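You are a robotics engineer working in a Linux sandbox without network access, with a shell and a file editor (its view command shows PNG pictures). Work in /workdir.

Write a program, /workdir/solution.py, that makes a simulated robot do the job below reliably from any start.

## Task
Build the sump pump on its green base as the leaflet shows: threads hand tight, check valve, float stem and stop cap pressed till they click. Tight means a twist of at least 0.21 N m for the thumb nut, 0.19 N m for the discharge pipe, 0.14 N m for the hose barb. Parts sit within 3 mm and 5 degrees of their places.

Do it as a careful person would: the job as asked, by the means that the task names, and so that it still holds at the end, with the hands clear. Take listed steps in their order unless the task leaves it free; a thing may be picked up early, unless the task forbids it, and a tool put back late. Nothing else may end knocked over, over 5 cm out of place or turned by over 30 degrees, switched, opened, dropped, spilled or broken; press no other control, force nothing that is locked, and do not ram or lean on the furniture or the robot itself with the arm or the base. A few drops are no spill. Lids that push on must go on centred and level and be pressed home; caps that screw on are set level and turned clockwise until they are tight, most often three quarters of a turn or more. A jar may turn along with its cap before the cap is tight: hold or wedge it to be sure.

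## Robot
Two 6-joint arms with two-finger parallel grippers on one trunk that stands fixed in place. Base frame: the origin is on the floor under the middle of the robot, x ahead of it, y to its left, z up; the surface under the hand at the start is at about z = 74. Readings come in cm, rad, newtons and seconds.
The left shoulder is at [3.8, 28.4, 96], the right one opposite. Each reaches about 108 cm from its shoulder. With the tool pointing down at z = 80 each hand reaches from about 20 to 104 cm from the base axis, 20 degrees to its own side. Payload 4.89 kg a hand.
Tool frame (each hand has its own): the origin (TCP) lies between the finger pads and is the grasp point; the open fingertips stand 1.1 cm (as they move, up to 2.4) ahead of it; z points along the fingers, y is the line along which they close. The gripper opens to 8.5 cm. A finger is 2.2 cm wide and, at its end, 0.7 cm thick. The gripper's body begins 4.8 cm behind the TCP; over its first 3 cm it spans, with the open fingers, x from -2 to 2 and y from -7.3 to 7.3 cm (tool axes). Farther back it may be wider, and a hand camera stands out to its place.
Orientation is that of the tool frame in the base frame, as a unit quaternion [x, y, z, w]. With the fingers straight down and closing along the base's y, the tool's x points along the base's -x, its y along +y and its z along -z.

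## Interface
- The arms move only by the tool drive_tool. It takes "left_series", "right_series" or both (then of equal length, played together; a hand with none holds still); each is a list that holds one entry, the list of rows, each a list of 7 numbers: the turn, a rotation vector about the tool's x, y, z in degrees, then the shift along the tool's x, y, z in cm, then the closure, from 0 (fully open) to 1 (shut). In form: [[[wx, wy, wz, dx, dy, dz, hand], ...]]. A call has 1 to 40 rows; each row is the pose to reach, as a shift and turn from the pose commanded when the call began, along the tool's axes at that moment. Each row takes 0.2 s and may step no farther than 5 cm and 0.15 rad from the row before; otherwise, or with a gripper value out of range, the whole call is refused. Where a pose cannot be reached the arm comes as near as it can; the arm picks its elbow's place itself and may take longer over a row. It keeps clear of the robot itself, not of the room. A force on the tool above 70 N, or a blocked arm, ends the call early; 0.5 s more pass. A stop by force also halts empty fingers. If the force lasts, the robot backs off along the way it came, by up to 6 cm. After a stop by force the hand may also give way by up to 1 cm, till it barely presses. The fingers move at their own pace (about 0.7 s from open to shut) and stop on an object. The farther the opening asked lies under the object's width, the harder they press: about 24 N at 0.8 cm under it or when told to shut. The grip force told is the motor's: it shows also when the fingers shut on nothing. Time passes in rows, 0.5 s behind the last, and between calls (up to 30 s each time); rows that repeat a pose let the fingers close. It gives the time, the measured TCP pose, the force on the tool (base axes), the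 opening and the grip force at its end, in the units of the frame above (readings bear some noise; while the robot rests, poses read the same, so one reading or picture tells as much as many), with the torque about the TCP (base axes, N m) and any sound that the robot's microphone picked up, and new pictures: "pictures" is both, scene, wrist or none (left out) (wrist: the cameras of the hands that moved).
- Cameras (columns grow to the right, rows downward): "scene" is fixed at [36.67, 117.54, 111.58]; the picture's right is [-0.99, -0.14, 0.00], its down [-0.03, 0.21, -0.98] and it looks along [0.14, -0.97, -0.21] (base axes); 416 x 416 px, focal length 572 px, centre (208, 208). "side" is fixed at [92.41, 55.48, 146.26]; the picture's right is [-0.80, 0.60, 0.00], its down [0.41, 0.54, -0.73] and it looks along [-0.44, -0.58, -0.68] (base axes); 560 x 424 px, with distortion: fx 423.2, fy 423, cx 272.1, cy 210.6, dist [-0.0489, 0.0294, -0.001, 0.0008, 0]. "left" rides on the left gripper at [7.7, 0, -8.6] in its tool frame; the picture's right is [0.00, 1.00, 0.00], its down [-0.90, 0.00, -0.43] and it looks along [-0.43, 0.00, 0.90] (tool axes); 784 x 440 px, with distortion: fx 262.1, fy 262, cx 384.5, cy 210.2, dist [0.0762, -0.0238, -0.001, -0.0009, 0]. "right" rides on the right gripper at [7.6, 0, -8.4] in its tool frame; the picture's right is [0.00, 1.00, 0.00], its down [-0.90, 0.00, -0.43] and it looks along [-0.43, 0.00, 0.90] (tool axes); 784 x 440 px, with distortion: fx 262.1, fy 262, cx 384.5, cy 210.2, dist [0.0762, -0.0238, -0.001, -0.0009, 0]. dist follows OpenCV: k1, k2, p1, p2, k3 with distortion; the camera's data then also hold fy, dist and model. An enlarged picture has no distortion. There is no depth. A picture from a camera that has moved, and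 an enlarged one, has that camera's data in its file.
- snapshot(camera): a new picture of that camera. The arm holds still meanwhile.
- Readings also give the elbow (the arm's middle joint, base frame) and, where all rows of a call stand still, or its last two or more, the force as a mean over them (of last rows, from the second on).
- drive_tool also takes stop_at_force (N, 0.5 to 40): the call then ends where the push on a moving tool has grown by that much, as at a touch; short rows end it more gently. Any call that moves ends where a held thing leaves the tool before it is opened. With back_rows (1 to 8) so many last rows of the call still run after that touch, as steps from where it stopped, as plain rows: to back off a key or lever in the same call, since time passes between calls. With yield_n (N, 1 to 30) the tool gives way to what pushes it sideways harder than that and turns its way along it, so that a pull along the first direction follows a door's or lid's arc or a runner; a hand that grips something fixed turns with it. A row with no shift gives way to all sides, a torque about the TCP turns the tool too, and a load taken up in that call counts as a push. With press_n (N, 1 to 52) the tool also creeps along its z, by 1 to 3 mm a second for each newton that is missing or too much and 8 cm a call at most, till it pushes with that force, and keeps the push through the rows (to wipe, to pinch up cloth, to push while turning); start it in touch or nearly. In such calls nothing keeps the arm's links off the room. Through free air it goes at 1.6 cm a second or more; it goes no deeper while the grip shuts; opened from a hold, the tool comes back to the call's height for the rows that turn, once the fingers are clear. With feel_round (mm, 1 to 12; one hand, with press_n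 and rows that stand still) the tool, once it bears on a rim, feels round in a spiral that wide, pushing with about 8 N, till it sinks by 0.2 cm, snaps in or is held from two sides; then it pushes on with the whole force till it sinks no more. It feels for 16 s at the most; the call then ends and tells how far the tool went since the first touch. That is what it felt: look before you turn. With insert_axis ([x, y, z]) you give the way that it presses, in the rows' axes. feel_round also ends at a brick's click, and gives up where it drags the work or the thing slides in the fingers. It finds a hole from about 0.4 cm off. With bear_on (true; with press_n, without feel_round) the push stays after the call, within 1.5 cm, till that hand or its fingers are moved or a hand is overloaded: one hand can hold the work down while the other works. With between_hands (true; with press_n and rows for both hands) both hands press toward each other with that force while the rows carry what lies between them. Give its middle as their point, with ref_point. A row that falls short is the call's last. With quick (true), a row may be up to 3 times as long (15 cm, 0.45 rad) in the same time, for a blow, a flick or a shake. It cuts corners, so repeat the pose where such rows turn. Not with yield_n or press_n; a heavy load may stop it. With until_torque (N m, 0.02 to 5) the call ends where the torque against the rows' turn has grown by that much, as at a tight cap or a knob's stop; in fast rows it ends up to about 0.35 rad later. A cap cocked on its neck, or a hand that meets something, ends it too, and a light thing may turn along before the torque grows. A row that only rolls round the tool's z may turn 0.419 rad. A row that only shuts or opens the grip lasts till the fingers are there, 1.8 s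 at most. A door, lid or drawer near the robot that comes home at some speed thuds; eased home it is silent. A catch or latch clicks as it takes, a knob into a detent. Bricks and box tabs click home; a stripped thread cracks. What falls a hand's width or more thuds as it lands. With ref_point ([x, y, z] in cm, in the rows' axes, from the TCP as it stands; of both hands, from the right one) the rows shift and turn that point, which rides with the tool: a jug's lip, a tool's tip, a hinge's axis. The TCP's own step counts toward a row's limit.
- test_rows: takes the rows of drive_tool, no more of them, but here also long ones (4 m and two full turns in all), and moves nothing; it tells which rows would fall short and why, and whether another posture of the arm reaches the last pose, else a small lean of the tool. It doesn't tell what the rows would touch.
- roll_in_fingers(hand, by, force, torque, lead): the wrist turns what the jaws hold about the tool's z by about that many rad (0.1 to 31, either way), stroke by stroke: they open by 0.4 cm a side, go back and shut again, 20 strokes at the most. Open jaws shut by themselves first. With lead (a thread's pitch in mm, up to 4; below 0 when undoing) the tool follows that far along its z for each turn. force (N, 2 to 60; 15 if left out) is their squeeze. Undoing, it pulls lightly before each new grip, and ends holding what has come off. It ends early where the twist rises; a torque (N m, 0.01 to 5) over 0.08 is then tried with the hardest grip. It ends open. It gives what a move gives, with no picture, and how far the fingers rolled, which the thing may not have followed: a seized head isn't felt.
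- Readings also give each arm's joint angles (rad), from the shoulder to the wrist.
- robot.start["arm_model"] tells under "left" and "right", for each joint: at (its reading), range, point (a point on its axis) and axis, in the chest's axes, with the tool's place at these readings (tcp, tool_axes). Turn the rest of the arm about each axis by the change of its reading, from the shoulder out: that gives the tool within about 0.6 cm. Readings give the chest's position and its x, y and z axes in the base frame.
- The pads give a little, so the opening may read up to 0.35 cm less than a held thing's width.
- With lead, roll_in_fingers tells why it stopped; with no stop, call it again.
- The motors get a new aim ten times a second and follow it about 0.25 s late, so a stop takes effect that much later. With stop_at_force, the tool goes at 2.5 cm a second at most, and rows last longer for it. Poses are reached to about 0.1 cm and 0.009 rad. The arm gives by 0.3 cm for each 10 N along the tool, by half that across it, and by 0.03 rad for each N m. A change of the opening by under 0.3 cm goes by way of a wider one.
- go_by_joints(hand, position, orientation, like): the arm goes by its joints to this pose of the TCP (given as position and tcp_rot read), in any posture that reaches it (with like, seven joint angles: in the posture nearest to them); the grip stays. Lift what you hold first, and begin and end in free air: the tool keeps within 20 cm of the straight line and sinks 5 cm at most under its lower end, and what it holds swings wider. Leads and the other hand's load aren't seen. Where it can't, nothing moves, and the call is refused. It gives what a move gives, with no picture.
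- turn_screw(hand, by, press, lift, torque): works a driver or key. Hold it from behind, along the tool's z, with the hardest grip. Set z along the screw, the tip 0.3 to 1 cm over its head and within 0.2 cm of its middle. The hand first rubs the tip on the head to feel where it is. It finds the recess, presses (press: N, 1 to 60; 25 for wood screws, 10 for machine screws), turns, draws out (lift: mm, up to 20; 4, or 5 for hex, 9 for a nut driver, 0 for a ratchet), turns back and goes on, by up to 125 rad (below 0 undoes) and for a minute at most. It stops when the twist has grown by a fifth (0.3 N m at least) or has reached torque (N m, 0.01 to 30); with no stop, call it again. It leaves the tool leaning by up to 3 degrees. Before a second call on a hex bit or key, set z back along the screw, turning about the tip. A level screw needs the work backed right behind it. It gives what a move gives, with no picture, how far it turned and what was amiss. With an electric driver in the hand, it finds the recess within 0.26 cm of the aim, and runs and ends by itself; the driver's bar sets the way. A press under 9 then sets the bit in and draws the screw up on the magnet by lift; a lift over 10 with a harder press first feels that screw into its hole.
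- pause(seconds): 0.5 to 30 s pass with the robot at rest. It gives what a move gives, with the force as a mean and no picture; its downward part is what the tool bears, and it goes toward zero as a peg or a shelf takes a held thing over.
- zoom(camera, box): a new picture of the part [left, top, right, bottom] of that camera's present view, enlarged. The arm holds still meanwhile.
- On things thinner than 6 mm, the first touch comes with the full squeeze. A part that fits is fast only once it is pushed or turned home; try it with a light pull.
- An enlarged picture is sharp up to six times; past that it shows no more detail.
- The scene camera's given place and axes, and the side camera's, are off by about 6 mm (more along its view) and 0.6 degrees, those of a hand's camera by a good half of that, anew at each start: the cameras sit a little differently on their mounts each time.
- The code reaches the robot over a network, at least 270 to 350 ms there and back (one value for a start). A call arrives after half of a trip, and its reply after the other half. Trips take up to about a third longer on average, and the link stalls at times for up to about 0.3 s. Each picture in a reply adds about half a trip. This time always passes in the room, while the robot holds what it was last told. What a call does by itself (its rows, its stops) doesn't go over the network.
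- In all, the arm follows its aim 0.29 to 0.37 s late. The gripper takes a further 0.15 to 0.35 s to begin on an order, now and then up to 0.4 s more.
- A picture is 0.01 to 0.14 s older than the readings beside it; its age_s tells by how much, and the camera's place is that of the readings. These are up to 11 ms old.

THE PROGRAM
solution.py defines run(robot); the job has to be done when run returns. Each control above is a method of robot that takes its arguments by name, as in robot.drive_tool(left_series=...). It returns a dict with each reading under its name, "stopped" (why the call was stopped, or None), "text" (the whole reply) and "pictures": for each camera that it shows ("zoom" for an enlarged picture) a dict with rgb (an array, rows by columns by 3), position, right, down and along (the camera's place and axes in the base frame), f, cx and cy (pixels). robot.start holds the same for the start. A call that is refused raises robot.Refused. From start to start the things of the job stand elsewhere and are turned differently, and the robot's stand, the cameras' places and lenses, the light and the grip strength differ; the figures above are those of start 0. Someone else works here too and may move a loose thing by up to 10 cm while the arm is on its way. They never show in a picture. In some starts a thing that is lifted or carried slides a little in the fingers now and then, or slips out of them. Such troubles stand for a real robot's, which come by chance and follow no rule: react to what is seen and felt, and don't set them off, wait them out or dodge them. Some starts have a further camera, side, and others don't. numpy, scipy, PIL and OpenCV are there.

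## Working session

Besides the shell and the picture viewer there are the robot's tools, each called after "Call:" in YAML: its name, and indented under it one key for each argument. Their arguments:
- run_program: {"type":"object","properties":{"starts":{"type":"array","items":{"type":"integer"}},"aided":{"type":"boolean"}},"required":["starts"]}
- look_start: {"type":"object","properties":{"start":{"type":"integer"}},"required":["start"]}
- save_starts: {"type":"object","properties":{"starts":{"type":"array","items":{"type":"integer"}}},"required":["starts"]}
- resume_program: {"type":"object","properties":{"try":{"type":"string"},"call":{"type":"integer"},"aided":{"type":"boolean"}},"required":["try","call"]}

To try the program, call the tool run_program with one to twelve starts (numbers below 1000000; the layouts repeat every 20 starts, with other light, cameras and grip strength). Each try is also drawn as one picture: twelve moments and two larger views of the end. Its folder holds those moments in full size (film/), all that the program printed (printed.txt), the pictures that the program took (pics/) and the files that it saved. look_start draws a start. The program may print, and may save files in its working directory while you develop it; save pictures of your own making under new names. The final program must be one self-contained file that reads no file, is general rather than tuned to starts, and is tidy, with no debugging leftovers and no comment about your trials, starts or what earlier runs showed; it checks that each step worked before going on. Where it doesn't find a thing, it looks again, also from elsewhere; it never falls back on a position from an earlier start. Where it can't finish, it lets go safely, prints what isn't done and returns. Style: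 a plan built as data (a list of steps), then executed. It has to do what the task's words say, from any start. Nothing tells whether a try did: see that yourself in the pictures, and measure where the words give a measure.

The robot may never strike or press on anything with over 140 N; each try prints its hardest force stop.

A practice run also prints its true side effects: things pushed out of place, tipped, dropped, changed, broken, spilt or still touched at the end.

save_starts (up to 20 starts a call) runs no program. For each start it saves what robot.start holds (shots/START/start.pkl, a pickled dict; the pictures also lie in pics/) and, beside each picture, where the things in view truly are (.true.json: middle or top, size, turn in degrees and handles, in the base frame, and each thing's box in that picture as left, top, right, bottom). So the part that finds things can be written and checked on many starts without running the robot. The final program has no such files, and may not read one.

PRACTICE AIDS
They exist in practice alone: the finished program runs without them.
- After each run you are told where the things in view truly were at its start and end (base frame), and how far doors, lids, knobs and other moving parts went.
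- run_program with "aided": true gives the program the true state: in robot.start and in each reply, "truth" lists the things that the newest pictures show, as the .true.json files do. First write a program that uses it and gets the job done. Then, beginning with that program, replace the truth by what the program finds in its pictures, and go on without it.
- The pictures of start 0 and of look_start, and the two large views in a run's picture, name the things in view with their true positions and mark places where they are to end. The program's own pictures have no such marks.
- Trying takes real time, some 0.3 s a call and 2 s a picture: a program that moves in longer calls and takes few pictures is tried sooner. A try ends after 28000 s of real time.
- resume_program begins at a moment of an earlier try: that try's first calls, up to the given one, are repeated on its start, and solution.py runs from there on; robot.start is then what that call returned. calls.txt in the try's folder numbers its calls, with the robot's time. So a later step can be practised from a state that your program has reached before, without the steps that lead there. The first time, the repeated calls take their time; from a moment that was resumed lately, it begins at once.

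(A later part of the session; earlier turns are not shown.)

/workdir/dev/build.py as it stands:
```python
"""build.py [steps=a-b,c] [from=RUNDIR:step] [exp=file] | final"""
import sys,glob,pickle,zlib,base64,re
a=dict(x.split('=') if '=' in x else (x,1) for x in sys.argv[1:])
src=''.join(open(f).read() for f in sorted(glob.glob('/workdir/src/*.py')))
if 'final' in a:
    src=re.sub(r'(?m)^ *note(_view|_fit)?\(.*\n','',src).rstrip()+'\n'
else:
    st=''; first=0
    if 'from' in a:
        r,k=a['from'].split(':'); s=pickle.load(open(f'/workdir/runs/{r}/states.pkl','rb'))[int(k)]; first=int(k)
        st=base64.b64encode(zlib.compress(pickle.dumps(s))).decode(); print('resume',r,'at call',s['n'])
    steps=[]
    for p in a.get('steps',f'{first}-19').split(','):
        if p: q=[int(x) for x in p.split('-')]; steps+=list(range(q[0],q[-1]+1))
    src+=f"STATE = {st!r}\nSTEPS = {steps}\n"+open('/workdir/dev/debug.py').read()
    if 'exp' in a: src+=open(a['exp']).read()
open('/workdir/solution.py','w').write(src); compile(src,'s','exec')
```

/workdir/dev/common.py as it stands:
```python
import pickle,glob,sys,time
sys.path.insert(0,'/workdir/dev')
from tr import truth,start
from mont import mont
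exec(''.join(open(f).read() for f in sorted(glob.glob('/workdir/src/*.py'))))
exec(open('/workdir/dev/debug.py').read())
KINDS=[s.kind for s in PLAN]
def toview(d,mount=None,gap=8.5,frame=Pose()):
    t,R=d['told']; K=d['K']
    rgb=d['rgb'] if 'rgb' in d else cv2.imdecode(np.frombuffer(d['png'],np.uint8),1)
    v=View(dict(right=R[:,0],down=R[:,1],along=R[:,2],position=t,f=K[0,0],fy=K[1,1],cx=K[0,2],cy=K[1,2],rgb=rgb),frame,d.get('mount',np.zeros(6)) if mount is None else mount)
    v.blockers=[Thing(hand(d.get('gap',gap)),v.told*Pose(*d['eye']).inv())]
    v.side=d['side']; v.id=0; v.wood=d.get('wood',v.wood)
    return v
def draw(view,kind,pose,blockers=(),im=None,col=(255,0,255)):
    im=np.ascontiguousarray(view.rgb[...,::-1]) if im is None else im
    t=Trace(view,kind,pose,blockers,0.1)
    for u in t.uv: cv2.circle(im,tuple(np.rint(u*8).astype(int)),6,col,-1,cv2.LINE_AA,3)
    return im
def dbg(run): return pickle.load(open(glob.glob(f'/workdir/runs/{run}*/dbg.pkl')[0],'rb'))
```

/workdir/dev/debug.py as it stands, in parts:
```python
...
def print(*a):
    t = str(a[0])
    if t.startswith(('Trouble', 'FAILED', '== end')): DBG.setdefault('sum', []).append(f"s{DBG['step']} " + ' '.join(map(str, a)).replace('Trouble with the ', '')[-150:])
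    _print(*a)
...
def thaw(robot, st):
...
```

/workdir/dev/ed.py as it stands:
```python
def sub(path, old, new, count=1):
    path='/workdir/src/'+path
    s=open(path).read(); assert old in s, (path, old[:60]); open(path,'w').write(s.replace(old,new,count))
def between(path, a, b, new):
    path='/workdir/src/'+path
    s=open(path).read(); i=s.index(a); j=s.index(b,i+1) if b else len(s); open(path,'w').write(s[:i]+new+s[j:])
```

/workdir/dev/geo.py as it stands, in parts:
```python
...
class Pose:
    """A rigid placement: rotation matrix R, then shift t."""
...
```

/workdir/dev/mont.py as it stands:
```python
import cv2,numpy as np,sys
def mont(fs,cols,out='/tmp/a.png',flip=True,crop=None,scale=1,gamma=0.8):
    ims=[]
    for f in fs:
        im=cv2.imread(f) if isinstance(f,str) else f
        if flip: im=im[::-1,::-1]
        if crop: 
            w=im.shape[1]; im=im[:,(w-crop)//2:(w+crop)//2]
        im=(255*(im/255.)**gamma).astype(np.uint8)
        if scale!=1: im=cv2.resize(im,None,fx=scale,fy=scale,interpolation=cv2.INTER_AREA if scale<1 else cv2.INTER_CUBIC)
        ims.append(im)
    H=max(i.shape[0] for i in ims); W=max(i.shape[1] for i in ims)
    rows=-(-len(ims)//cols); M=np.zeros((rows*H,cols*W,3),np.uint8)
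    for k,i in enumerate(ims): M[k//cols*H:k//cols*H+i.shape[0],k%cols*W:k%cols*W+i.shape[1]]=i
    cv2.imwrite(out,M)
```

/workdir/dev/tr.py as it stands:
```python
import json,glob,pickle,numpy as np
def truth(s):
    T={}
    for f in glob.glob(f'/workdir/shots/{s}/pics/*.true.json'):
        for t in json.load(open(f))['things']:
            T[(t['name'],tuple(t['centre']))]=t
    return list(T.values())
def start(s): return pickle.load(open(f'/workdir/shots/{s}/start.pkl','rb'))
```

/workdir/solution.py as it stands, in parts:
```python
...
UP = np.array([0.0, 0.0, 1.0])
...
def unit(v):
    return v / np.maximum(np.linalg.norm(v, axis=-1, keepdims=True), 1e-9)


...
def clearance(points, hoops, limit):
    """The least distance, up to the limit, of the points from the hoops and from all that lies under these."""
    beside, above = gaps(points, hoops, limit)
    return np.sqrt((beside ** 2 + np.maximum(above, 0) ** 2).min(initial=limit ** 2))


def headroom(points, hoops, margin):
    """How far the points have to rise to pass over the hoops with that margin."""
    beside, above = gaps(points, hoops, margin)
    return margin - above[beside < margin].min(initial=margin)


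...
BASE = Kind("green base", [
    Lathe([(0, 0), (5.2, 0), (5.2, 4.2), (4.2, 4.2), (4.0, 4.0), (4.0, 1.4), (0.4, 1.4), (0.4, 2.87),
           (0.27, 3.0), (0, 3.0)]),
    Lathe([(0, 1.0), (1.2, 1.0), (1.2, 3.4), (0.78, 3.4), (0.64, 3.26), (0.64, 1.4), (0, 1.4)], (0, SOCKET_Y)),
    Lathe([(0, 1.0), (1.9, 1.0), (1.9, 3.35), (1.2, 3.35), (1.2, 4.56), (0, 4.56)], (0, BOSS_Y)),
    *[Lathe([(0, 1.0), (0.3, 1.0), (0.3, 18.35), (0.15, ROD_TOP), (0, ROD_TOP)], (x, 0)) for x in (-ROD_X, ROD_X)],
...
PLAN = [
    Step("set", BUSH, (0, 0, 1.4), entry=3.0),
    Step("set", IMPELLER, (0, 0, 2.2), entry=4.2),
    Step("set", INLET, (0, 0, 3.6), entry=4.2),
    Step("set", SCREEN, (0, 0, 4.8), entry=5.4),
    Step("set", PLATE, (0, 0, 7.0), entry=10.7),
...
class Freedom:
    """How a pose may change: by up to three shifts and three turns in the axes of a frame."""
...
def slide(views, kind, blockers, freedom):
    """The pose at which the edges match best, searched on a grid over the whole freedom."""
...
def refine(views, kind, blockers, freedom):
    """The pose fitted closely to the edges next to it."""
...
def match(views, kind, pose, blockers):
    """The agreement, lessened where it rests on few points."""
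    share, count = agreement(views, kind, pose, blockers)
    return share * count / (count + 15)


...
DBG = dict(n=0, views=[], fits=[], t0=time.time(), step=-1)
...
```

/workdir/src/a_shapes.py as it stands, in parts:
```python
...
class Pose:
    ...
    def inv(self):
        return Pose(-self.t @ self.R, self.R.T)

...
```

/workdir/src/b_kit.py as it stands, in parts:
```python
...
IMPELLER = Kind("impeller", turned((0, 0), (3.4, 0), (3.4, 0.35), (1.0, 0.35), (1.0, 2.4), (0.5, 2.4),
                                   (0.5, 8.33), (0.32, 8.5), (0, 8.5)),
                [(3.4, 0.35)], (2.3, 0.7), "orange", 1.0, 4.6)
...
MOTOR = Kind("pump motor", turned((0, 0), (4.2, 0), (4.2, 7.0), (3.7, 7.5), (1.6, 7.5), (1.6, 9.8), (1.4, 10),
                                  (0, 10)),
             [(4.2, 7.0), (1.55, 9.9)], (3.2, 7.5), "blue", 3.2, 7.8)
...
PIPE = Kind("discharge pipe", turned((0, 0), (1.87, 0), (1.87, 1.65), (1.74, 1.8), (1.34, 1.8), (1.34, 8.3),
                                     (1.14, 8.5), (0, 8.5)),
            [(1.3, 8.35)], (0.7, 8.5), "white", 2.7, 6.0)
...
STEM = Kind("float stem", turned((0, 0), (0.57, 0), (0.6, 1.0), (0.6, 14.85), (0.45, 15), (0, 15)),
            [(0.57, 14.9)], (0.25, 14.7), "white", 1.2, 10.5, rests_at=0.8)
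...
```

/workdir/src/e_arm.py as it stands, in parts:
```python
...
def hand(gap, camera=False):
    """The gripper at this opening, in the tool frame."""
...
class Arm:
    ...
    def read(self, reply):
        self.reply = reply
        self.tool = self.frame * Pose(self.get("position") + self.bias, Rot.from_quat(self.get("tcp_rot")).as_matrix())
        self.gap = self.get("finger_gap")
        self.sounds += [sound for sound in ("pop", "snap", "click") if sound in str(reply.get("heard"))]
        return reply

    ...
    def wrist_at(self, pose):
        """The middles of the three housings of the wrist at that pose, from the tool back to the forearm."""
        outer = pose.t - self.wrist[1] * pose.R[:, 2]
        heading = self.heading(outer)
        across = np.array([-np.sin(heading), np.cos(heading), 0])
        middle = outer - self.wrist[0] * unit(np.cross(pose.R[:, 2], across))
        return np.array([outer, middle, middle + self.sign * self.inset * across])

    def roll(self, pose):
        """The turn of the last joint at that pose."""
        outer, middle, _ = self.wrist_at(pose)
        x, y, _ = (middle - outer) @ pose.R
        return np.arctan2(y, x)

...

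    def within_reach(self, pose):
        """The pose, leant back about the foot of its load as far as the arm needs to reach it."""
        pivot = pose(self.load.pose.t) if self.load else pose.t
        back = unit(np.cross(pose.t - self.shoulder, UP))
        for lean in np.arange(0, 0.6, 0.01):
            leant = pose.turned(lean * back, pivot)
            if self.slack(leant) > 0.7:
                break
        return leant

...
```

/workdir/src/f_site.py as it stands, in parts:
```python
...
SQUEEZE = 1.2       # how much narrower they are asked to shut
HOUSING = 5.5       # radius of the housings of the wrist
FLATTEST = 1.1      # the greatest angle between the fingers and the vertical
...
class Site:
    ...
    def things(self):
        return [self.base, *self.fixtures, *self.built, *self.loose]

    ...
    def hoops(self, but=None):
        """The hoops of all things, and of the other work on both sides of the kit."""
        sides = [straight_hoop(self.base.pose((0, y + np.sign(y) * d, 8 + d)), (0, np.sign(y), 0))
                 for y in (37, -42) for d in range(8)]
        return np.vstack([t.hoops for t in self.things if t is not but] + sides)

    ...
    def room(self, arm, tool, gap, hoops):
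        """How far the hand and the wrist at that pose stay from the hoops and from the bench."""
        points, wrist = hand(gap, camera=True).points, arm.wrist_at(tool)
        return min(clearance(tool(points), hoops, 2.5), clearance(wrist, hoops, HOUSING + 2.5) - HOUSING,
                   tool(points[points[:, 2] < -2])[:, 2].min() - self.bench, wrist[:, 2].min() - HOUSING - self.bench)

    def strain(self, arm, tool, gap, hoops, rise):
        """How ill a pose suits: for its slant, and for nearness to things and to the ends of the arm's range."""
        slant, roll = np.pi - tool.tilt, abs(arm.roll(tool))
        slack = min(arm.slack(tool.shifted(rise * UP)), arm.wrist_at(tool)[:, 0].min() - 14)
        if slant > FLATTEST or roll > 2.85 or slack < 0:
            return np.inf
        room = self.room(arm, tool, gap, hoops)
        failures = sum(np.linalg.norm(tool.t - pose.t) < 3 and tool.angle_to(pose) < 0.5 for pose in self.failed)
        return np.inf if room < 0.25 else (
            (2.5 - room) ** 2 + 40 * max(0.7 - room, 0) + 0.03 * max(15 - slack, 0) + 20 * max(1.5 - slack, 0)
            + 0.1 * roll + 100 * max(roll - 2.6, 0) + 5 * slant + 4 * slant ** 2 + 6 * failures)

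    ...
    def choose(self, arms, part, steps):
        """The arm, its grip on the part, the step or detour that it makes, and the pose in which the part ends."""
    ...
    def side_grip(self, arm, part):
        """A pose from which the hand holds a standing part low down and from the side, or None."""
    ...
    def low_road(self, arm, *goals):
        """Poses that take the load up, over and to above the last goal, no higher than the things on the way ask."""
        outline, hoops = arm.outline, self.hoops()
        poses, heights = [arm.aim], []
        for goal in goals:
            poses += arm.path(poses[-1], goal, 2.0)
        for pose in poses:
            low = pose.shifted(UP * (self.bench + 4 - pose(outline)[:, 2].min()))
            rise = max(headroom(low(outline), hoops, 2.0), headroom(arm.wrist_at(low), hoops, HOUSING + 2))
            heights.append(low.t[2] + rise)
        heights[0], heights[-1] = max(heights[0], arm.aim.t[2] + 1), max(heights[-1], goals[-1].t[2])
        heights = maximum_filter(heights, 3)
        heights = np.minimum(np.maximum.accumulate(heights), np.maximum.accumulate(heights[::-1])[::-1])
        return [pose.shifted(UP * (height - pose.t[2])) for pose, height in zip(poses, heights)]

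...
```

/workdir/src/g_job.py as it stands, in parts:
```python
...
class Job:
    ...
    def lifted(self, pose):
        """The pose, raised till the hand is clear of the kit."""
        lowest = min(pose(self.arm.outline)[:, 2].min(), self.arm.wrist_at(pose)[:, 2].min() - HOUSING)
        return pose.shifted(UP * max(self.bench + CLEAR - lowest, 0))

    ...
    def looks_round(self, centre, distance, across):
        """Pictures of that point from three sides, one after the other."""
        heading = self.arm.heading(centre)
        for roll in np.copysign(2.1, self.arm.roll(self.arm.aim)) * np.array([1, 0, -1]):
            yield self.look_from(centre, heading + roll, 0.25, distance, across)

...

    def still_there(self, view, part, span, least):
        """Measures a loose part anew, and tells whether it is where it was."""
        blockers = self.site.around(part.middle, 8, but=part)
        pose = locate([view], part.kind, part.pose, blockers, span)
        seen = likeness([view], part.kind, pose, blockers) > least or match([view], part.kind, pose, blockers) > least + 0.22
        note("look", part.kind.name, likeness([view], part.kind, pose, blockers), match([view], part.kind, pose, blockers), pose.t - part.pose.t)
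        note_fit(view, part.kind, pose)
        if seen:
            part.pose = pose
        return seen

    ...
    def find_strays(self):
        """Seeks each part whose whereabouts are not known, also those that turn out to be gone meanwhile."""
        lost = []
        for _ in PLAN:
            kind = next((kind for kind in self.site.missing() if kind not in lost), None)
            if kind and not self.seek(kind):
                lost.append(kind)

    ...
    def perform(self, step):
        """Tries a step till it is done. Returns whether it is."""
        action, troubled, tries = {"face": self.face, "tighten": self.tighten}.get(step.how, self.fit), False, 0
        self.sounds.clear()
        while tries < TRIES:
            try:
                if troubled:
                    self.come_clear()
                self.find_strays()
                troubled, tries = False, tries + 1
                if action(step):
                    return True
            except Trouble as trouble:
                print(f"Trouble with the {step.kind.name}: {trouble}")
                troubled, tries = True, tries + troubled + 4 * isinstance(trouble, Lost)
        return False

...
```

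View /workdir/runs/028_start145/film.png

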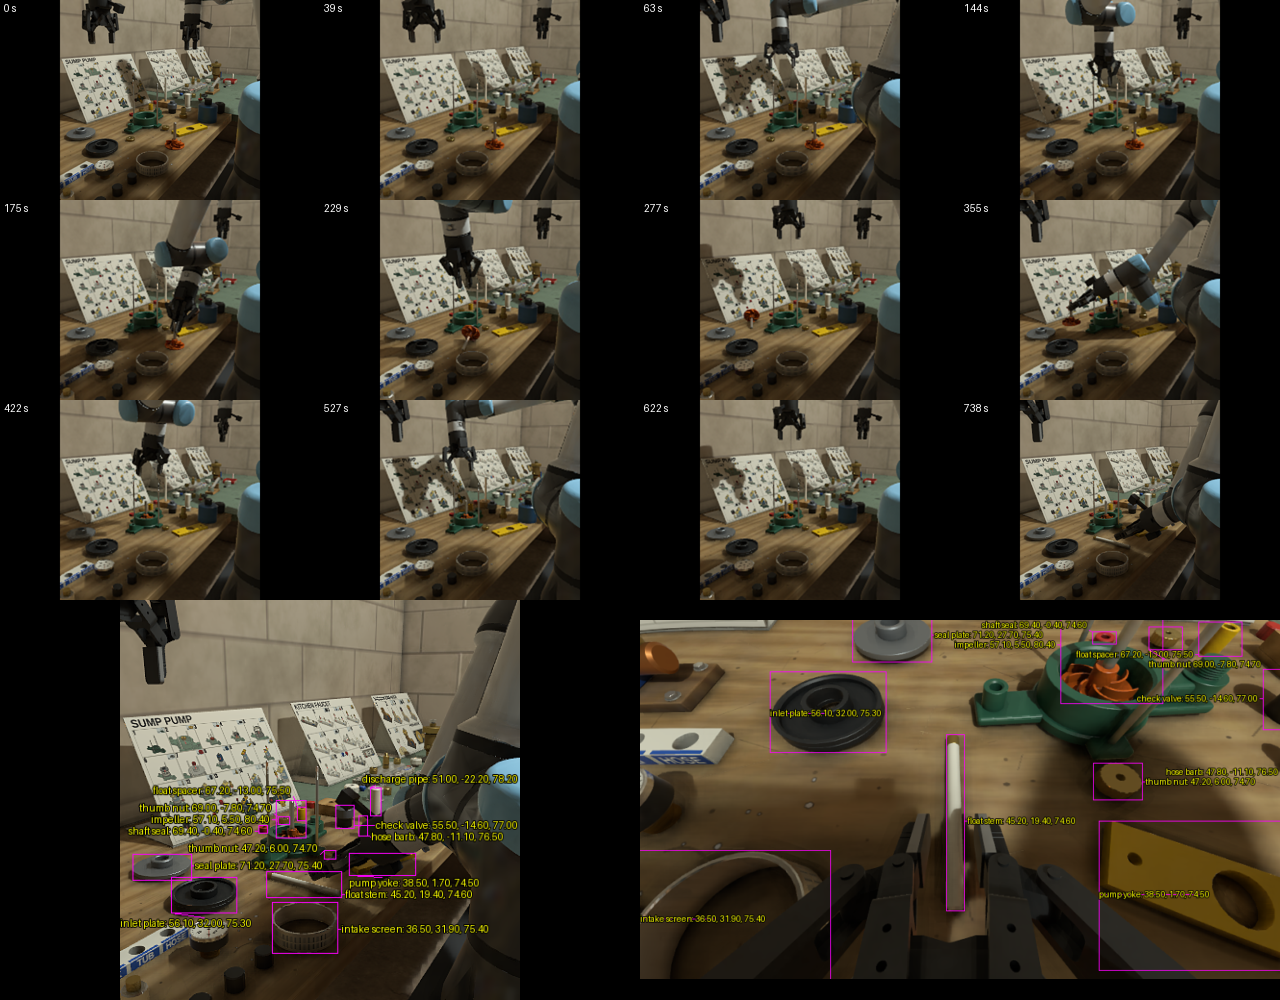

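```bash
cd /workdir && export OMP_NUM_THREADS=1 OPENBLAS_NUM_THREADS=1 && cat > /tmp/t.py <<'E'
exec(open('/workdir/dev/common.py').read())
D=dbg('028_start145'); job=thaw(None,D['states'][1]); arm=job.arms[1]; site=job.site
print(arm.wrist,arm.inset,arm.shoulder,arm.links)
for i in (45,46,47,99,100):
    d=D['views'][i]; v=toview(d); tool=v.told*Pose(*d['eye']).inv(); W=arm.wrist_at(tool)
    print(i,tool.t,'wrist',W.round(1).tolist())
    for t in site.things:
        if t.kind is IMPELLER: continue
        P=t.points; chain=np.vstack([tool((0,0,-19)),W]); best=[]
        for a,b in zip(chain,chain[1:]):
            s=np.clip((P-a)@(b-a)/((b-a)@(b-a)),0,1); dist=np.linalg.norm(P-a-s[:,None]*(b-a),axis=1); j=dist.argmin(); best.append((dist[j].round(1),s[j].round(2),P[j].round(1).tolist()))
        if min(best)[0]<9: print('   ',t.kind.name,[(float(a),float(b),c) for a,b,c in best])
    print('   other shoulder',np.linalg.norm(W-arm.shoulder*(1,-1,1),axis=1))
print([ (t.kind.name,t.pose.t.round(1).tolist()) for t in site.loose if t.kind in (MOTOR,PIPE,STEM)])
E
python3 /tmp/t.py; grep -n "^\[12[23]\]" -A3 runs/028_start145/printed.txt | cut -c1-260; python3 - <<'E'
import cv2
im=cv2.imread('/workdir/runs/028_start145/film.png')
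a=cv2.resize(im[200:400,1020:1220],None,fx=3.5,fy=3.5,interpolation=cv2.INTER_CUBIC); b=cv2.resize(im[200:400,60:260],None,fx=3.5,fy=3.5,interpolation=cv2.INTER_CUBIC)
cv2.imwrite('/tmp/a.png',cv2.hconcat([a,b]))
E
```

```text
(np.float64(10.000679976881571), np.float64(24.2)) 13.408218 [  6. -42.  96.] 81.6932517227964
45 [66.56 16.31 84.31] wrist [[53.7, 30.5, 99.1], [47.0, 23.1, 100.3], [56.9, 14.1, 100.3]]
   other shoulder [49.13 45.33 58.21]
46 [66.62 16.41 76.38] wrist [[53.7, 30.6, 91.2], [47.1, 23.3, 92.4], [57.0, 14.2, 92.4]]
   other shoulder [49.33 45.3  58.19]
47 [60.18 20.87 85.84] wrist [[42.6, 10.7, 98.9], [38.6, 6.9, 90.6], [47.7, -2.9, 90.6]]
    green base [(9.5, 0.0, [51.3, 5.7, 92.4]), (11.4, 0.39, [51.3, 5.6, 92.4]), (8.2, 0.74, [51.3, 5.3, 90.6])]
   other shoulder [48.26 48.19 61.53]
99 [40.65 18.89 83.13] wrist [[21.1, 18.6, 97.4], [17.4, 11.0, 92.1], [29.4, 5.0, 92.1]]
   other shoulder [27.9  33.24 43.9 ]
100 [40.22 19.41 78.99] wrist [[20.2, 19.3, 92.6], [16.6, 11.6, 87.2], [28.7, 5.9, 87.2]]
   other shoulder [27.03 33.33 43.55]
[('pump motor', [37.1, -13.5, 74.0]), ('float stem', [63.9, -22.2, 74.8]), ('discharge pipe', [51.1, -22.2, 74.0])]
328:[122] t=344.7 drive r 17 {'stop_at_force': 5} p=[66.61, 16.6, 77.33] F=[-0.2, -0.5, 0.3] M=[0.01, -0.02, -0.01] gap=2.32/0.2  ['the right forearm leant on something, up to 37 N', 'hardest press of base, trunk or arm so far: 36 N'] (3.7s)
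329-    err [-0.02  0.26  0.55] [ 0.52 -0.33  0.14]
330:[123] t=346.2 drive r 2 {'stop_at_force': 5} p=[66.64, 16.29, 76.34] F=[-0.8, 0.2, 1.1] M=[-0.01, 0.0, -0.03] gap=2.32/0.1 STOP stopped in row 2 (right hand): force; ROW' ['the right forearm leant on something, up to 34 N', 'hardest press of base, trunk or
331-    err [ 0.01 -0.05 -0.19] [-0.    0.01  0.08]
332-[124] t=348.2 drive r 2  p=[66.67, 16.32, 76.36] F=[0.07, -0.28, 0.48] M=[0.03, 0.0, 0.0] gap=1.0/23.6  ['the right forearm leant on something, up to 11 N', 'hardest press of base, trunk or arm so far: 36 N'] (2.8s)
333-    err [0.03 0.03 0.02] [ 0.08  0.08 -0.11]
```

View /tmp/a.png

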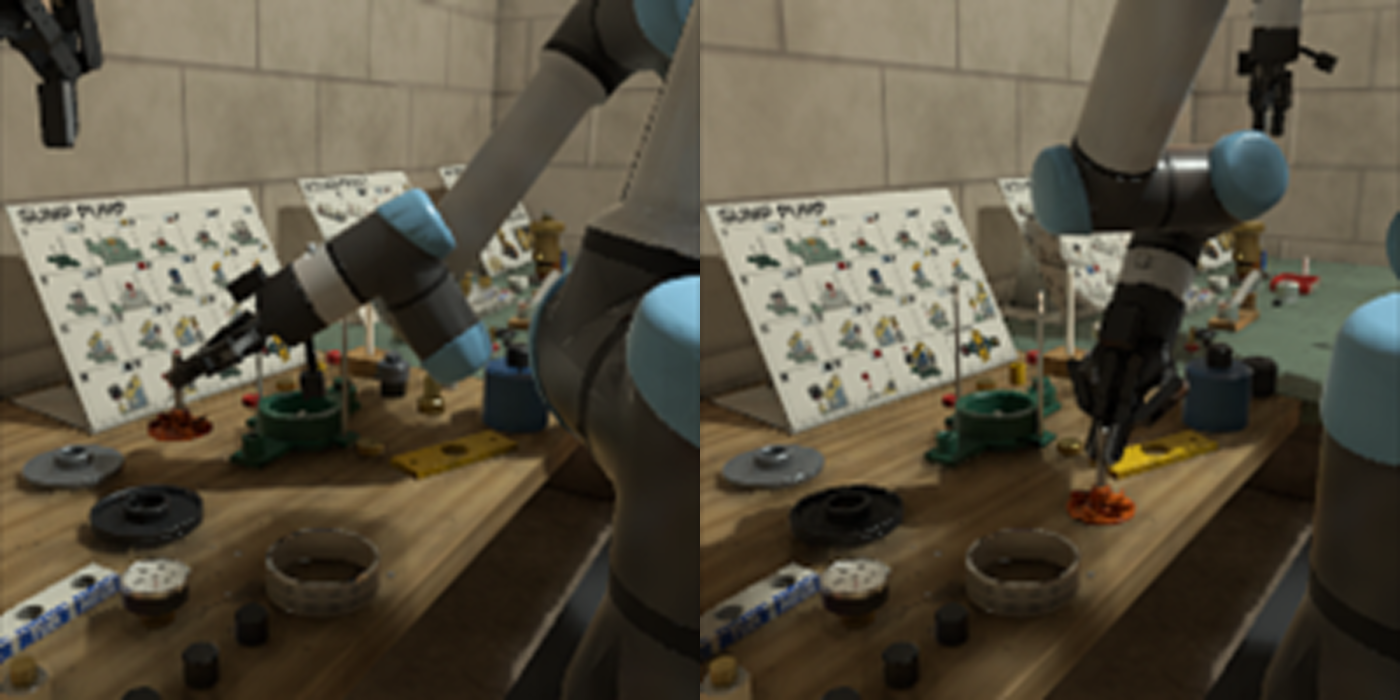

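```bash
cd /workdir && export OMP_NUM_THREADS=1 OPENBLAS_NUM_THREADS=1 && cat > /tmp/e.py <<'E'
exec(open('dev/ed.py').read())
sub('e_arm.py','''    def roll(self, pose):''','''    def limbs_at(self, pose):
        """Points along the axes of the wrist's housings and of the forearm at that pose."""
        outer, middle, inner = self.wrist_at(pose)
        back = self.shoulder - inner
        bend = np.sqrt(max(self.links ** 2 - back @ back, 0)) * unit(np.cross(np.cross(back, UP), back))
        housings = (outer + 3 * pose.R[:, 2], outer), (outer, middle), (middle, inner)
        return np.vstack([np.linspace(a, b + 2.5 * unit(b - a), 5) for a, b in housings]
                         + [np.linspace(inner, inner + (back + bend) / 2, 9)])

    def roll(self, pose):''')
sub('e_arm.py','''    def within_reach(self, pose):''','''    def leeway(self, pose):
        """By how much the wrist could come nearer to the trunk or to the other shoulder at that pose."""
        wrist = self.wrist_at(pose)
        return min(wrist[:, 0].min() - 14, np.linalg.norm(wrist - self.shoulder * (1, -1, 1), axis=1).min() - 32)

    def within_reach(self, pose):''')
sub('f_site.py','HOUSING = 5.5       # radius of the housings of the wrist','LIMB = 5.0          # radius of the wrist and the forearm')
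between('f_site.py','''        """How far the hand and the wrist at that pose''','    def strain(','''        """How far the hand and the arm at that pose stay from the hoops and from the bench."""
        points, limbs = hand(gap, camera=True).points, arm.limbs_at(tool)
        lowest = min(tool(points[points[:, 2] < -2])[:, 2].min(), limbs[:, 2].min() - LIMB)
        return min(clearance(tool(points), hoops, 2.5), clearance(limbs, hoops, LIMB + 2.5) - LIMB, lowest - self.bench)

''')
sub('f_site.py','arm.wrist_at(tool)[:, 0].min() - 14)','arm.leeway(tool))')
sub('f_site.py','headroom(arm.wrist_at(low), hoops, HOUSING + 2)','headroom(arm.limbs_at(low), hoops, LIMB + 2)')
sub('g_job.py','self.arm.wrist_at(pose)[:, 2].min() - HOUSING','self.arm.limbs_at(pose)[:, 2].min() - LIMB')
sub('g_job.py','''    def still_there(self,''','''    def check_base(self):
        """Measures the base anew. If it has been pushed, so has all that is built on it."""
        base, others = self.site.base, self.site.things[1:]
        views, pose = list(self.looks_round(base.pose(UP * 4), 23, 24)), base.pose
        for spans in ((1.5, 1.5, 0, 0, 0, 0), (0.3, 0.3, 0, 0, 0, 0.08)):
            pose = slide(views, BASE, others, Freedom(pose, spans))
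        pose = refine(views, BASE, others, Freedom(pose, spans))
        note("base again", pose.t - base.pose.t, np.degrees(pose.yaw - base.pose.yaw), match(views, BASE, pose, others), match(views, BASE, base.pose, others))
        if match(views, BASE, pose, others) > match(views, BASE, base.pose, others) + 0.15:
            push = pose * base.pose.inv()
            for thing in [base, *self.site.built]:
                thing.pose = push * thing.pose

    def still_there(self,''')
sub('g_job.py','''                self.find_strays()
                troubled,''','''                self.find_strays()
                if troubled:
                    self.check_base()
                troubled,''')
E
python3 /tmp/e.py; grep -n HOUSING src/*.py dev/*.py; cat > /tmp/t.py <<'E'
exec(open('/workdir/dev/common.py').read())
cv2.setNumThreads(1)
out=[]
note=lambda *a: out.append(a)
old={}; s=open('/workdir/runs/028_start145/solution.py').read(); exec(s,old); old['note']=note
D=dbg('028_start145'); job=thaw(None,D['states'][1]); arm=job.arms[1]; site=job.site
for i in (45,46,47,99,100):
    d=D['views'][i]; v=toview(d); tool=v.told*Pose(*d['eye']).inv()
    print(i,'limb room',clearance(arm.limbs_at(tool),site.hoops(),20)-LIMB,'leeway',arm.leeway(tool))
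for r in sys.argv[1:]:
    D=dbg(r)
    for k,step in enumerate(PLAN):
        if k not in D['states']: continue
        res=[]
        for G in (old,globals()):
            job=G['thaw'](None,D['states'][k]); site=job.site; st=G['PLAN'][k]; t0=time.time()
            if st.entry:
                ps=[p for p in site.loose if p.kind is st.kind]
                if not ps: break
                site.choose([job.arm,job.other],ps[0],[st]); a=out[-1]; res.append((a[2],a[4],a[8],a[10],a[3],round(time.time()-t0,1)) if len(a)>2 else (None,)*6)
            elif st.hold:
                site.side_grip(job.arms[1],next(t for t in site.built if t.kind is st.hold)); a=out[-1]; res.append((*a[2].round(2),0,round(a[1],2),0))
        if res and (res[0][:4]!=res[1][:4] and abs(res[0][4]-res[1][4])>0.15 or abs(res[0][4]-res[1][4])>0.5): print(r,k,*[[float(x) if isinstance(x,float) else x for x in q] for q in res])
E
timeout 560 python3 /tmp/t.py 024_start46 024_start47 024_start48 024_start49 024_start50 024_start51 > /tmp/o0.txt 2>&1 & timeout 560 python3 /tmp/t.py 024_start53 024_start54 024_start55 024_start56 024_start57 023_start45 > /tmp/o1.txt 2>&1; wait; cat /tmp/o0.txt; tail -n +6 /tmp/o1.txt
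```

```text
45 limb room 5.804441203361707 leeway 13.329734837310923
46 limb room -0.5195846983613839 leeway 13.30060576984723
47 limb room 3.4634464884332736 leeway 16.18811840774965
99 limb room 11.55805720440301 leeway -4.098430526940579
100 limb room 8.545637297768225 leeway -4.96812468312535
024_start48 15 [0.56, 0.66, -0.5, 0, 11.1, 0] [0.67, 0.56, -0.5, 0, 11.47, 0]
```

```bash
cd /workdir && export OMP_NUM_THREADS=1 OPENBLAS_NUM_THREADS=1 && sed -i 's/^LIMB = 5.0 /LIMB = 6.0 /' src/f_site.py && (timeout 560 python3 /tmp/t.py 024_start46 024_start47 024_start48 024_start49 024_start50 024_start51 023_start44 027_start103 027_start121 > /tmp/o0.txt 2>&1 & timeout 560 python3 /tmp/t.py 024_start53 024_start54 024_start55 024_start56 024_start57 023_start45 023_start32 027_start119 026_start58 > /tmp/o1.txt 2>&1; wait); cat /tmp/o0.txt; tail -n +6 /tmp/o1.txt
```

```text
45 limb room 4.804441203361707 leeway 13.329734837310923
46 limb room -1.5195846983613839 leeway 13.30060576984723
47 limb room 2.4634464884332736 leeway 16.18811840774965
99 limb room 10.55805720440301 leeway -4.098430526940579
100 limb room 7.545637297768225 leeway -4.96812468312535
024_start48 15 [0.56, 0.66, -0.5, 0, 11.1, 0] [0.71, 0.5, -0.5, 0, 11.77, 0]
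027_start121 15 [0.56, 0.66, -0.5, 0, 11.01, 0] [0.23, 0.84, -0.5, 0, 11.37, 0]
024_start53 19 ['right', 'click', 105.0, 120.0, 0.8, 0.3] ['left', 'click', 105.0, 105.0, 1.72, 0.4]
```

```bash
cd /workdir && cat runs/02[34678]*/printed.txt | grep "side grip" | sed 's/.*\[/[/' | sort | uniq -c | sort -rn | head -12; python3 dev/build.py final && cat > dev/lint.py <<'E'
import ast,re,collections
s=open('/workdir/solution.py').read(); t=ast.parse(s)
for i,l in enumerate(s.split('\n'),1):
    if len(l)>120: print('long',i,len(l),l.strip()[:80])
    if re.search(r'note|truth|debug|DBG|start \d|trial|TODO',l): print('word',i,l.strip()[:110])
uses=collections.Counter()
for n in ast.walk(t):
    if isinstance(n,ast.Name) and isinstance(n.ctx,ast.Load): uses[n.id]+=1
    if isinstance(n,ast.Attribute) and isinstance(n.ctx,ast.Load): uses[n.attr]+=1
for n in ast.walk(t):
    if isinstance(n,(ast.FunctionDef,ast.ClassDef)) and not uses[n.name] and not n.name.startswith('__'): print('unused def',n.name)
    if isinstance(n,ast.alias) and not uses[n.asname or n.name]: print('unused import',n.name)
    if isinstance(n,ast.Attribute) and isinstance(n.ctx,ast.Store) and not uses[n.attr]: print('unused attr',n.attr)
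    if isinstance(n,ast.FunctionDef):
        loads={x.id for x in ast.walk(n) if isinstance(x,ast.Name) and isinstance(x.ctx,ast.Load)}
        st={x.id for x in ast.walk(n) if isinstance(x,ast.Name) and isinstance(x.ctx,ast.Store)}|{a.arg for a in n.args.args}
        if st-loads-{'_','self'}: print('unused local',n.name,st-loads-{'_','self'})
for n in t.body:
    if isinstance(n,ast.Assign):
        for x in ast.walk(n):
            if isinstance(x,ast.Name) and isinstance(x.ctx,ast.Store) and not uses[x.id]: print('unused global',x.id)
import builtins,symtable
G={}; exec(s,G)
def walk(tb):
    for sy in tb.get_symbols():
        if sy.is_global() and sy.is_referenced() and sy.get_name() not in G and not hasattr(builtins,sy.get_name()): print('undefined',tb.get_name(),sy.get_name())
    for c in tb.get_children(): walk(c)
walk(symtable.symtable(s,'s','exec')); print(len(s.split('\n')),'lines')
E
python3 dev/lint.py; sed -n 1,62p solution.py
```

```text
     13 [-0.    0.87 -0.5 ] 2.5
      3 [ 0.    0.87 -0.5 ] 2.5
      2 [ 0.71  0.5  -0.5 ] 2.25
      2 [ 0.15  0.85 -0.5 ] 2.5
      1 [-0.5   0.71 -0.5 ] 2.19
      1 [-0.01  0.87 -0.5 ] 2.5
      1 [ 0.61  0.61 -0.5 ] 2.42
      1 [ 0.56  0.66 -0.5 ] 2.41
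      1 [ 0.56  0.66 -0.5 ] 2.12
      1 [ 0.08  0.86 -0.5 ] 2.5
      1 [ 0.07  0.86 -0.5 ] 2.5
word 696 trials = poses + rng.normal(0, spread, poses.shape) * ways * np.where([1, 1, 1, 0, 0, 0], 1, turning / 3)
word 698 trials[:, :3] = poses[:, :3] + (poses[np.argmax(merits), :3] - poses[:, :3]) * ways[:, :3]
word 699 moved = points @ Rot.from_euler("ZYZ", trials[:, 3:]).inv().as_matrix() + trials[:, None, :3]
word 701 - (np.linalg.norm(trials[:, :3] - spot, axis=1) - 3 - max(kind.radius, kind.height / 2)).clip(0))
word 702 poses[scores > merits], merits = trials[scores > merits], np.maximum(scores, merits)
long 819 127 behind, before = (map_coordinates(paper, (foot(side * strip)[:, :2] - grid[0, :2
long 1092 123 middle = ray * (1 + k1 * (ray @ ray) + k2 * (ray @ ray) ** 2) * self.lens["f"] +
word 1146 """Takes note of a loose part that the views show, and of the block if it is the stem that stands in it."""
long 1303 122 room = np.array([self.room(arm, self.holding(arm, step, roll), step.kind.width +
long 1340 122 return min(roads, key=lambda road: sum(((pose(arm.load.pose.t)[2] - self.bench) 
long 1478 125 seen = likeness([view], part.kind, pose, blockers) > least or match([view], part
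long 1904 122 print("Not done: " + ", ".join(f"{step.how} the {step.kind.name}" for step in le
unused def run
unused local edges {'eye'}
unused local survey {'score'}
undefined top x
1905 lines
"""Builds the sump pump on its green base, in the order of the leaflet.

Every part is found by matching a model of its edges to the pictures of the hand cameras. It is
gripped from above, measured again between the fingers, brought over its place and then set down,
pressed till it clicks or screwed tight, as PLAN says. Lengths are in cm, angles in rad.
"""
from collections import Counter
from copy import copy
from dataclasses import dataclass, replace
from functools import cache, cached_property
from itertools import product, takewhile

import cv2
import numpy as np
from scipy.ndimage import gaussian_filter, map_coordinates, maximum_filter
from scipy.optimize import least_squares, linear_sum_assignment
from scipy.spatial.distance import cdist
from scipy.spatial.transform import Rotation as Rot

UP = np.array([0.0, 0.0, 1.0])


# ---------------------------------------------------------------------------------------------
# Poses and solids
# ---------------------------------------------------------------------------------------------

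def unit(v):
    return v / np.maximum(np.linalg.norm(v, axis=-1, keepdims=True), 1e-9)


def wrap(angle):
    return (angle + np.pi) % (2 * np.pi) - np.pi


def line(a, b, step):
    """Evenly spaced points between a and b, and the direction at each."""
    a, b = np.array(a, float), np.array(b, float)
    n = max(2, int(np.linalg.norm(b - a) / step))
    return a + ((np.arange(n) + 0.5) / n)[:, None] * (b - a), np.tile(unit(b - a), (n, 1))


def circle(x, y, z, radius, step):
    """Evenly spaced points on a level circle, and the direction at each."""
    a = np.linspace(0, 2 * np.pi, max(16, int(2 * np.pi * radius / step)), endpoint=False)
    return (np.c_[x + radius * np.cos(a), y + radius * np.sin(a), z + 0 * a],
            np.c_[-np.sin(a), np.cos(a), 0 * a])


class Pose:
    """A rigid placement: the turn R, then the shift t."""

    def __init__(self, t=(0, 0, 0), R=None):
        self.t = np.array(t, float)
        self.R = np.eye(3) if R is None else R

    def __call__(self, points):
        return np.asarray(points, float) @ self.R.T + self.t

    def __mul__(self, other):
        return Pose(self(other.t), self.R @ other.R)

    def inv(self):
```

```bash
cd /workdir && ls && ls src dev && python3 dev/build.py final && python3 dev/lint.py; wc -l solution.py src/*
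```

```text
dev
pics
runs
shots
solution.py
src
start0
dev:
ba.py
bases.pkl
build.py
cases.pkl
cases.py
colours.pkl
common.py
debug.py
ed.py
exp_tip.py
exp_tip2.py
geo.py
he0.npy
lay.py
layouts.pkl
lib0.py
lint.py
log.py
mont.py
rz.py
rz2.py
rz3.py
show.py
sites.pkl
t_block.py
t_block2.py
t_cal.py
t_cases.py
t_choose.py
t_col.py
t_col2.py
t_fit.py
t_hand.py
t_search.py
t_seat.py
t_sites.py
t_spots.py
t_stray.py
t_surv2.py
t_survey.py
tr.py

src:
a_shapes.py
b_kit.py
c_vision.py
d_search.py
e_arm.py
f_site.py
g_job.py
word 696 trials = poses + rng.normal(0, spread, poses.shape) * ways * np.where([1, 1, 1, 0, 0, 0], 1, turning / 3)
word 698 trials[:, :3] = poses[:, :3] + (poses[np.argmax(merits), :3] - poses[:, :3]) * ways[:, :3]
word 699 moved = points @ Rot.from_euler("ZYZ", trials[:, 3:]).inv().as_matrix() + trials[:, None, :3]
word 701 - (np.linalg.norm(trials[:, :3] - spot, axis=1) - 3 - max(kind.radius, kind.height / 2)).clip(0))
word 702 poses[scores > merits], merits = trials[scores > merits], np.maximum(scores, merits)
long 819 127 behind, before = (map_coordinates(paper, (foot(side * strip)[:, :2] - grid[0, :2
long 1092 123 middle = ray * (1 + k1 * (ray @ ray) + k2 * (ray @ ray) ** 2) * self.lens["f"] +
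word 1146 """Takes note of a loose part that the views show, and of the block if it is the stem that stands in it."""
long 1303 122 room = np.array([self.room(arm, self.holding(arm, step, roll), step.kind.width +
long 1340 122 return min(roads, key=lambda road: sum(((pose(arm.load.pose.t)[2] - self.bench) 
long 1478 125 seen = likeness([view], part.kind, pose, blockers) > least or match([view], part
long 1904 122 print("Not done: " + ", ".join(f"{step.how} the {step.kind.name}" for step in le
unused def run
unused local edges {'eye'}
unused local survey {'score'}
undefined top x
1905 lines
  1904 solution.py
   194 src/a_shapes.py
   153 src/b_kit.py
   179 src/c_vision.py
   323 src/d_search.py
   259 src/e_arm.py
   243 src/f_site.py
   587 src/g_job.py
  3842 total
```

```bash
cd /workdir && for n in 692,704 815,823 1088,1096 1300,1306 1336,1342 1474,1481 1885,1904; do sed -n ${n}p solution.py; echo -----; done; grep -n "score" src/g_job.py src/f_site.py
```

```text
    free = np.arange(len(poses))[:, None] >= len(resting)
    ways, merits = np.where(free, 1, (1, 1, 0, 1, 0, 0)), np.full(len(poses), -np.inf)
    for k, spread in enumerate(np.geomspace(1 + 0.4 * kind.radius, 0.05, 100)):
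        turning = (k > 40) * (~free | (merits[:, None] >= np.sort(merits[free[:, 0]])[-6]))
        trials = poses + rng.normal(0, spread, poses.shape) * ways * np.where([1, 1, 1, 0, 0, 0], 1, turning / 3)
        if k == 30:
            trials[:, :3] = poses[:, :3] + (poses[np.argmax(merits), :3] - poses[:, :3]) * ways[:, :3]
        moved = points @ Rot.from_euler("ZYZ", trials[:, 3:]).inv().as_matrix() + trials[:, None, :3]
        scores = (sum(clue(moved) for clue in clues).mean(1) - (bench - 0.15 - moved[..., 2].min(1)).clip(0)
                  - (np.linalg.norm(trials[:, :3] - spot, axis=1) - 3 - max(kind.radius, kind.height / 2)).clip(0))
        poses[scores > merits], merits = trials[scores > merits], np.maximum(scores, merits)
    for rest in kind.rests:
        merits[np.argmax(merits - 99 * (poses[:, 4] != rest.tilt))] += 0.8
-----
    paper = paper.clip(-0.4, 0.6).reshape(52, -1)
    strip = np.mgrid[0.3:1.4:0.5, -21:21.1:1, 0:1].reshape(3, -1).T

    def contrast(foot):
        behind, before = (map_coordinates(paper, (foot(side * strip)[:, :2] - grid[0, :2]).T * 2, order=1) for side in (1, -1))
        return behind.mean() - 0.5 * before.mean()

    feet = product(np.arange(15, 28, 0.5), range(-16, 17), np.radians(range(-12, 13, 2)))
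    return Thing(LEAFLET, base * max((upright((x, y, 0), yaw) for x, y, yaw in feet), key=contrast) * tipped(0.5))
-----
        p = (self.tool * self.eye.nudged(self.mount)).inv()(point)
        half = np.clip(self.lens["f"] * across / 2 / p[2], height / 12, height / 2) * np.array([width / height, 1])
        ray = p[:2] / p[2]
        k1, k2 = self.lens.get("dist", (0, 0))[:2]
        middle = ray * (1 + k1 * (ray @ ray) + k2 * (ray @ ray) ** 2) * self.lens["f"] + (self.lens["cx"], self.lens["cy"])
        middle = np.clip(middle, half, (width, height) - half)
        box = np.rint([*(middle - half), *(middle + half)]).astype(int).tolist()
        view = View(self.robot.zoom(camera=self.side, box=box)["pictures"]["zoom"], self.frame, self.mount)
        view.read_tool, self.tool = self.tool.shifted(-self.bias), view.told * self.eye.inv()
-----
    def sweep(self, arm, step, near):
        """The turns of the last joint between which the hand can roll about the part; the range next to near."""
        rolls, hoops = np.linspace(-2.8, 2.8, 57), self.in_the_way(step)
        room = np.array([self.room(arm, self.holding(arm, step, roll), step.kind.width + LOOSE, hoops) for roll in rolls])
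        clear = room > min(0.7, room.max() - 0.1)
        ranges = np.cumsum(~clear)[clear]
        return rolls[clear][ranges == ranges[np.argmin(abs(rolls[clear] - near))]][[0, -1]]
-----
        halfway = straight[len(straight) // 2]
        side = np.sign(arm.aim.t[1] - self.base.pose.t[1])
        corners = [Pose(self.base.pose((-15, y * side, 10)), halfway.R) for y in (13, -13)]
        roads = straight, self.low_road(arm, *corners, goal), self.low_road(arm, corners[1], goal)
        return min(roads, key=lambda road: sum(((pose(arm.load.pose.t)[2] - self.bench) / 8) ** 2 + 0.3 for pose in road))


-----
    def still_there(self, view, part, span, least):
        """Measures a loose part anew, and tells whether it is where it was."""
        blockers = self.site.around(part.middle, 8, but=part)
        pose = locate([view], part.kind, part.pose, blockers, span)
        seen = likeness([view], part.kind, pose, blockers) > least or match([view], part.kind, pose, blockers) > least + 0.22
        if seen:
            part.pose = pose
        return seen
-----
                self.come_clear()
            self.employ(self.other)
            self.park()
        except Trouble as trouble:
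            print(f"The hands could not be parked: {trouble}")


def run(robot):
    job, left = Job(robot), list(PLAN)
    try:
        job.survey()
        for step in PLAN:
            if job.perform(step):
                left.remove(step)
            elif step.entry:
                break
    except (Trouble, robot.Refused) as trouble:
        print(f"Stopped: {trouble}")
    job.withdraw()
    print("Not done: " + ", ".join(f"{step.how} the {step.kind.name}" for step in left) if left else "The pump is built.")
-----
src/g_job.py:5:SURE = 0.33         # the least score at which a part counts as seen where it is expected
src/g_job.py:88:            score, base = ranked([*found, (0, None)])[0]
src/g_job.py:89:            if score > SURE:
src/g_job.py:116:        for score, part in ranked(best_set(kinds, [f for f in found if f[0] > SURE])):
src/g_job.py:119:                note("found", part.kind.name, round(score, 2), part.pose.t, site.edge - x)
src/g_job.py:164:        score, part = ranked(stray_at(views, other, spot, self.site) for other in kinds)[0]
src/g_job.py:165:        note("examined", part and part.kind.name, spot, score, part and (part.middle - (0, 0, self.bench)), part and np.degrees(part.pose.tilt))
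src/g_job.py:166:        if score > FOUND:
src/g_job.py:169:        return score > FOUND
src/g_job.py:179:        spots = Clue(view, kind, site).spots() + [(score, part.middle) for score, part in standing if site.is_new(part)]
```

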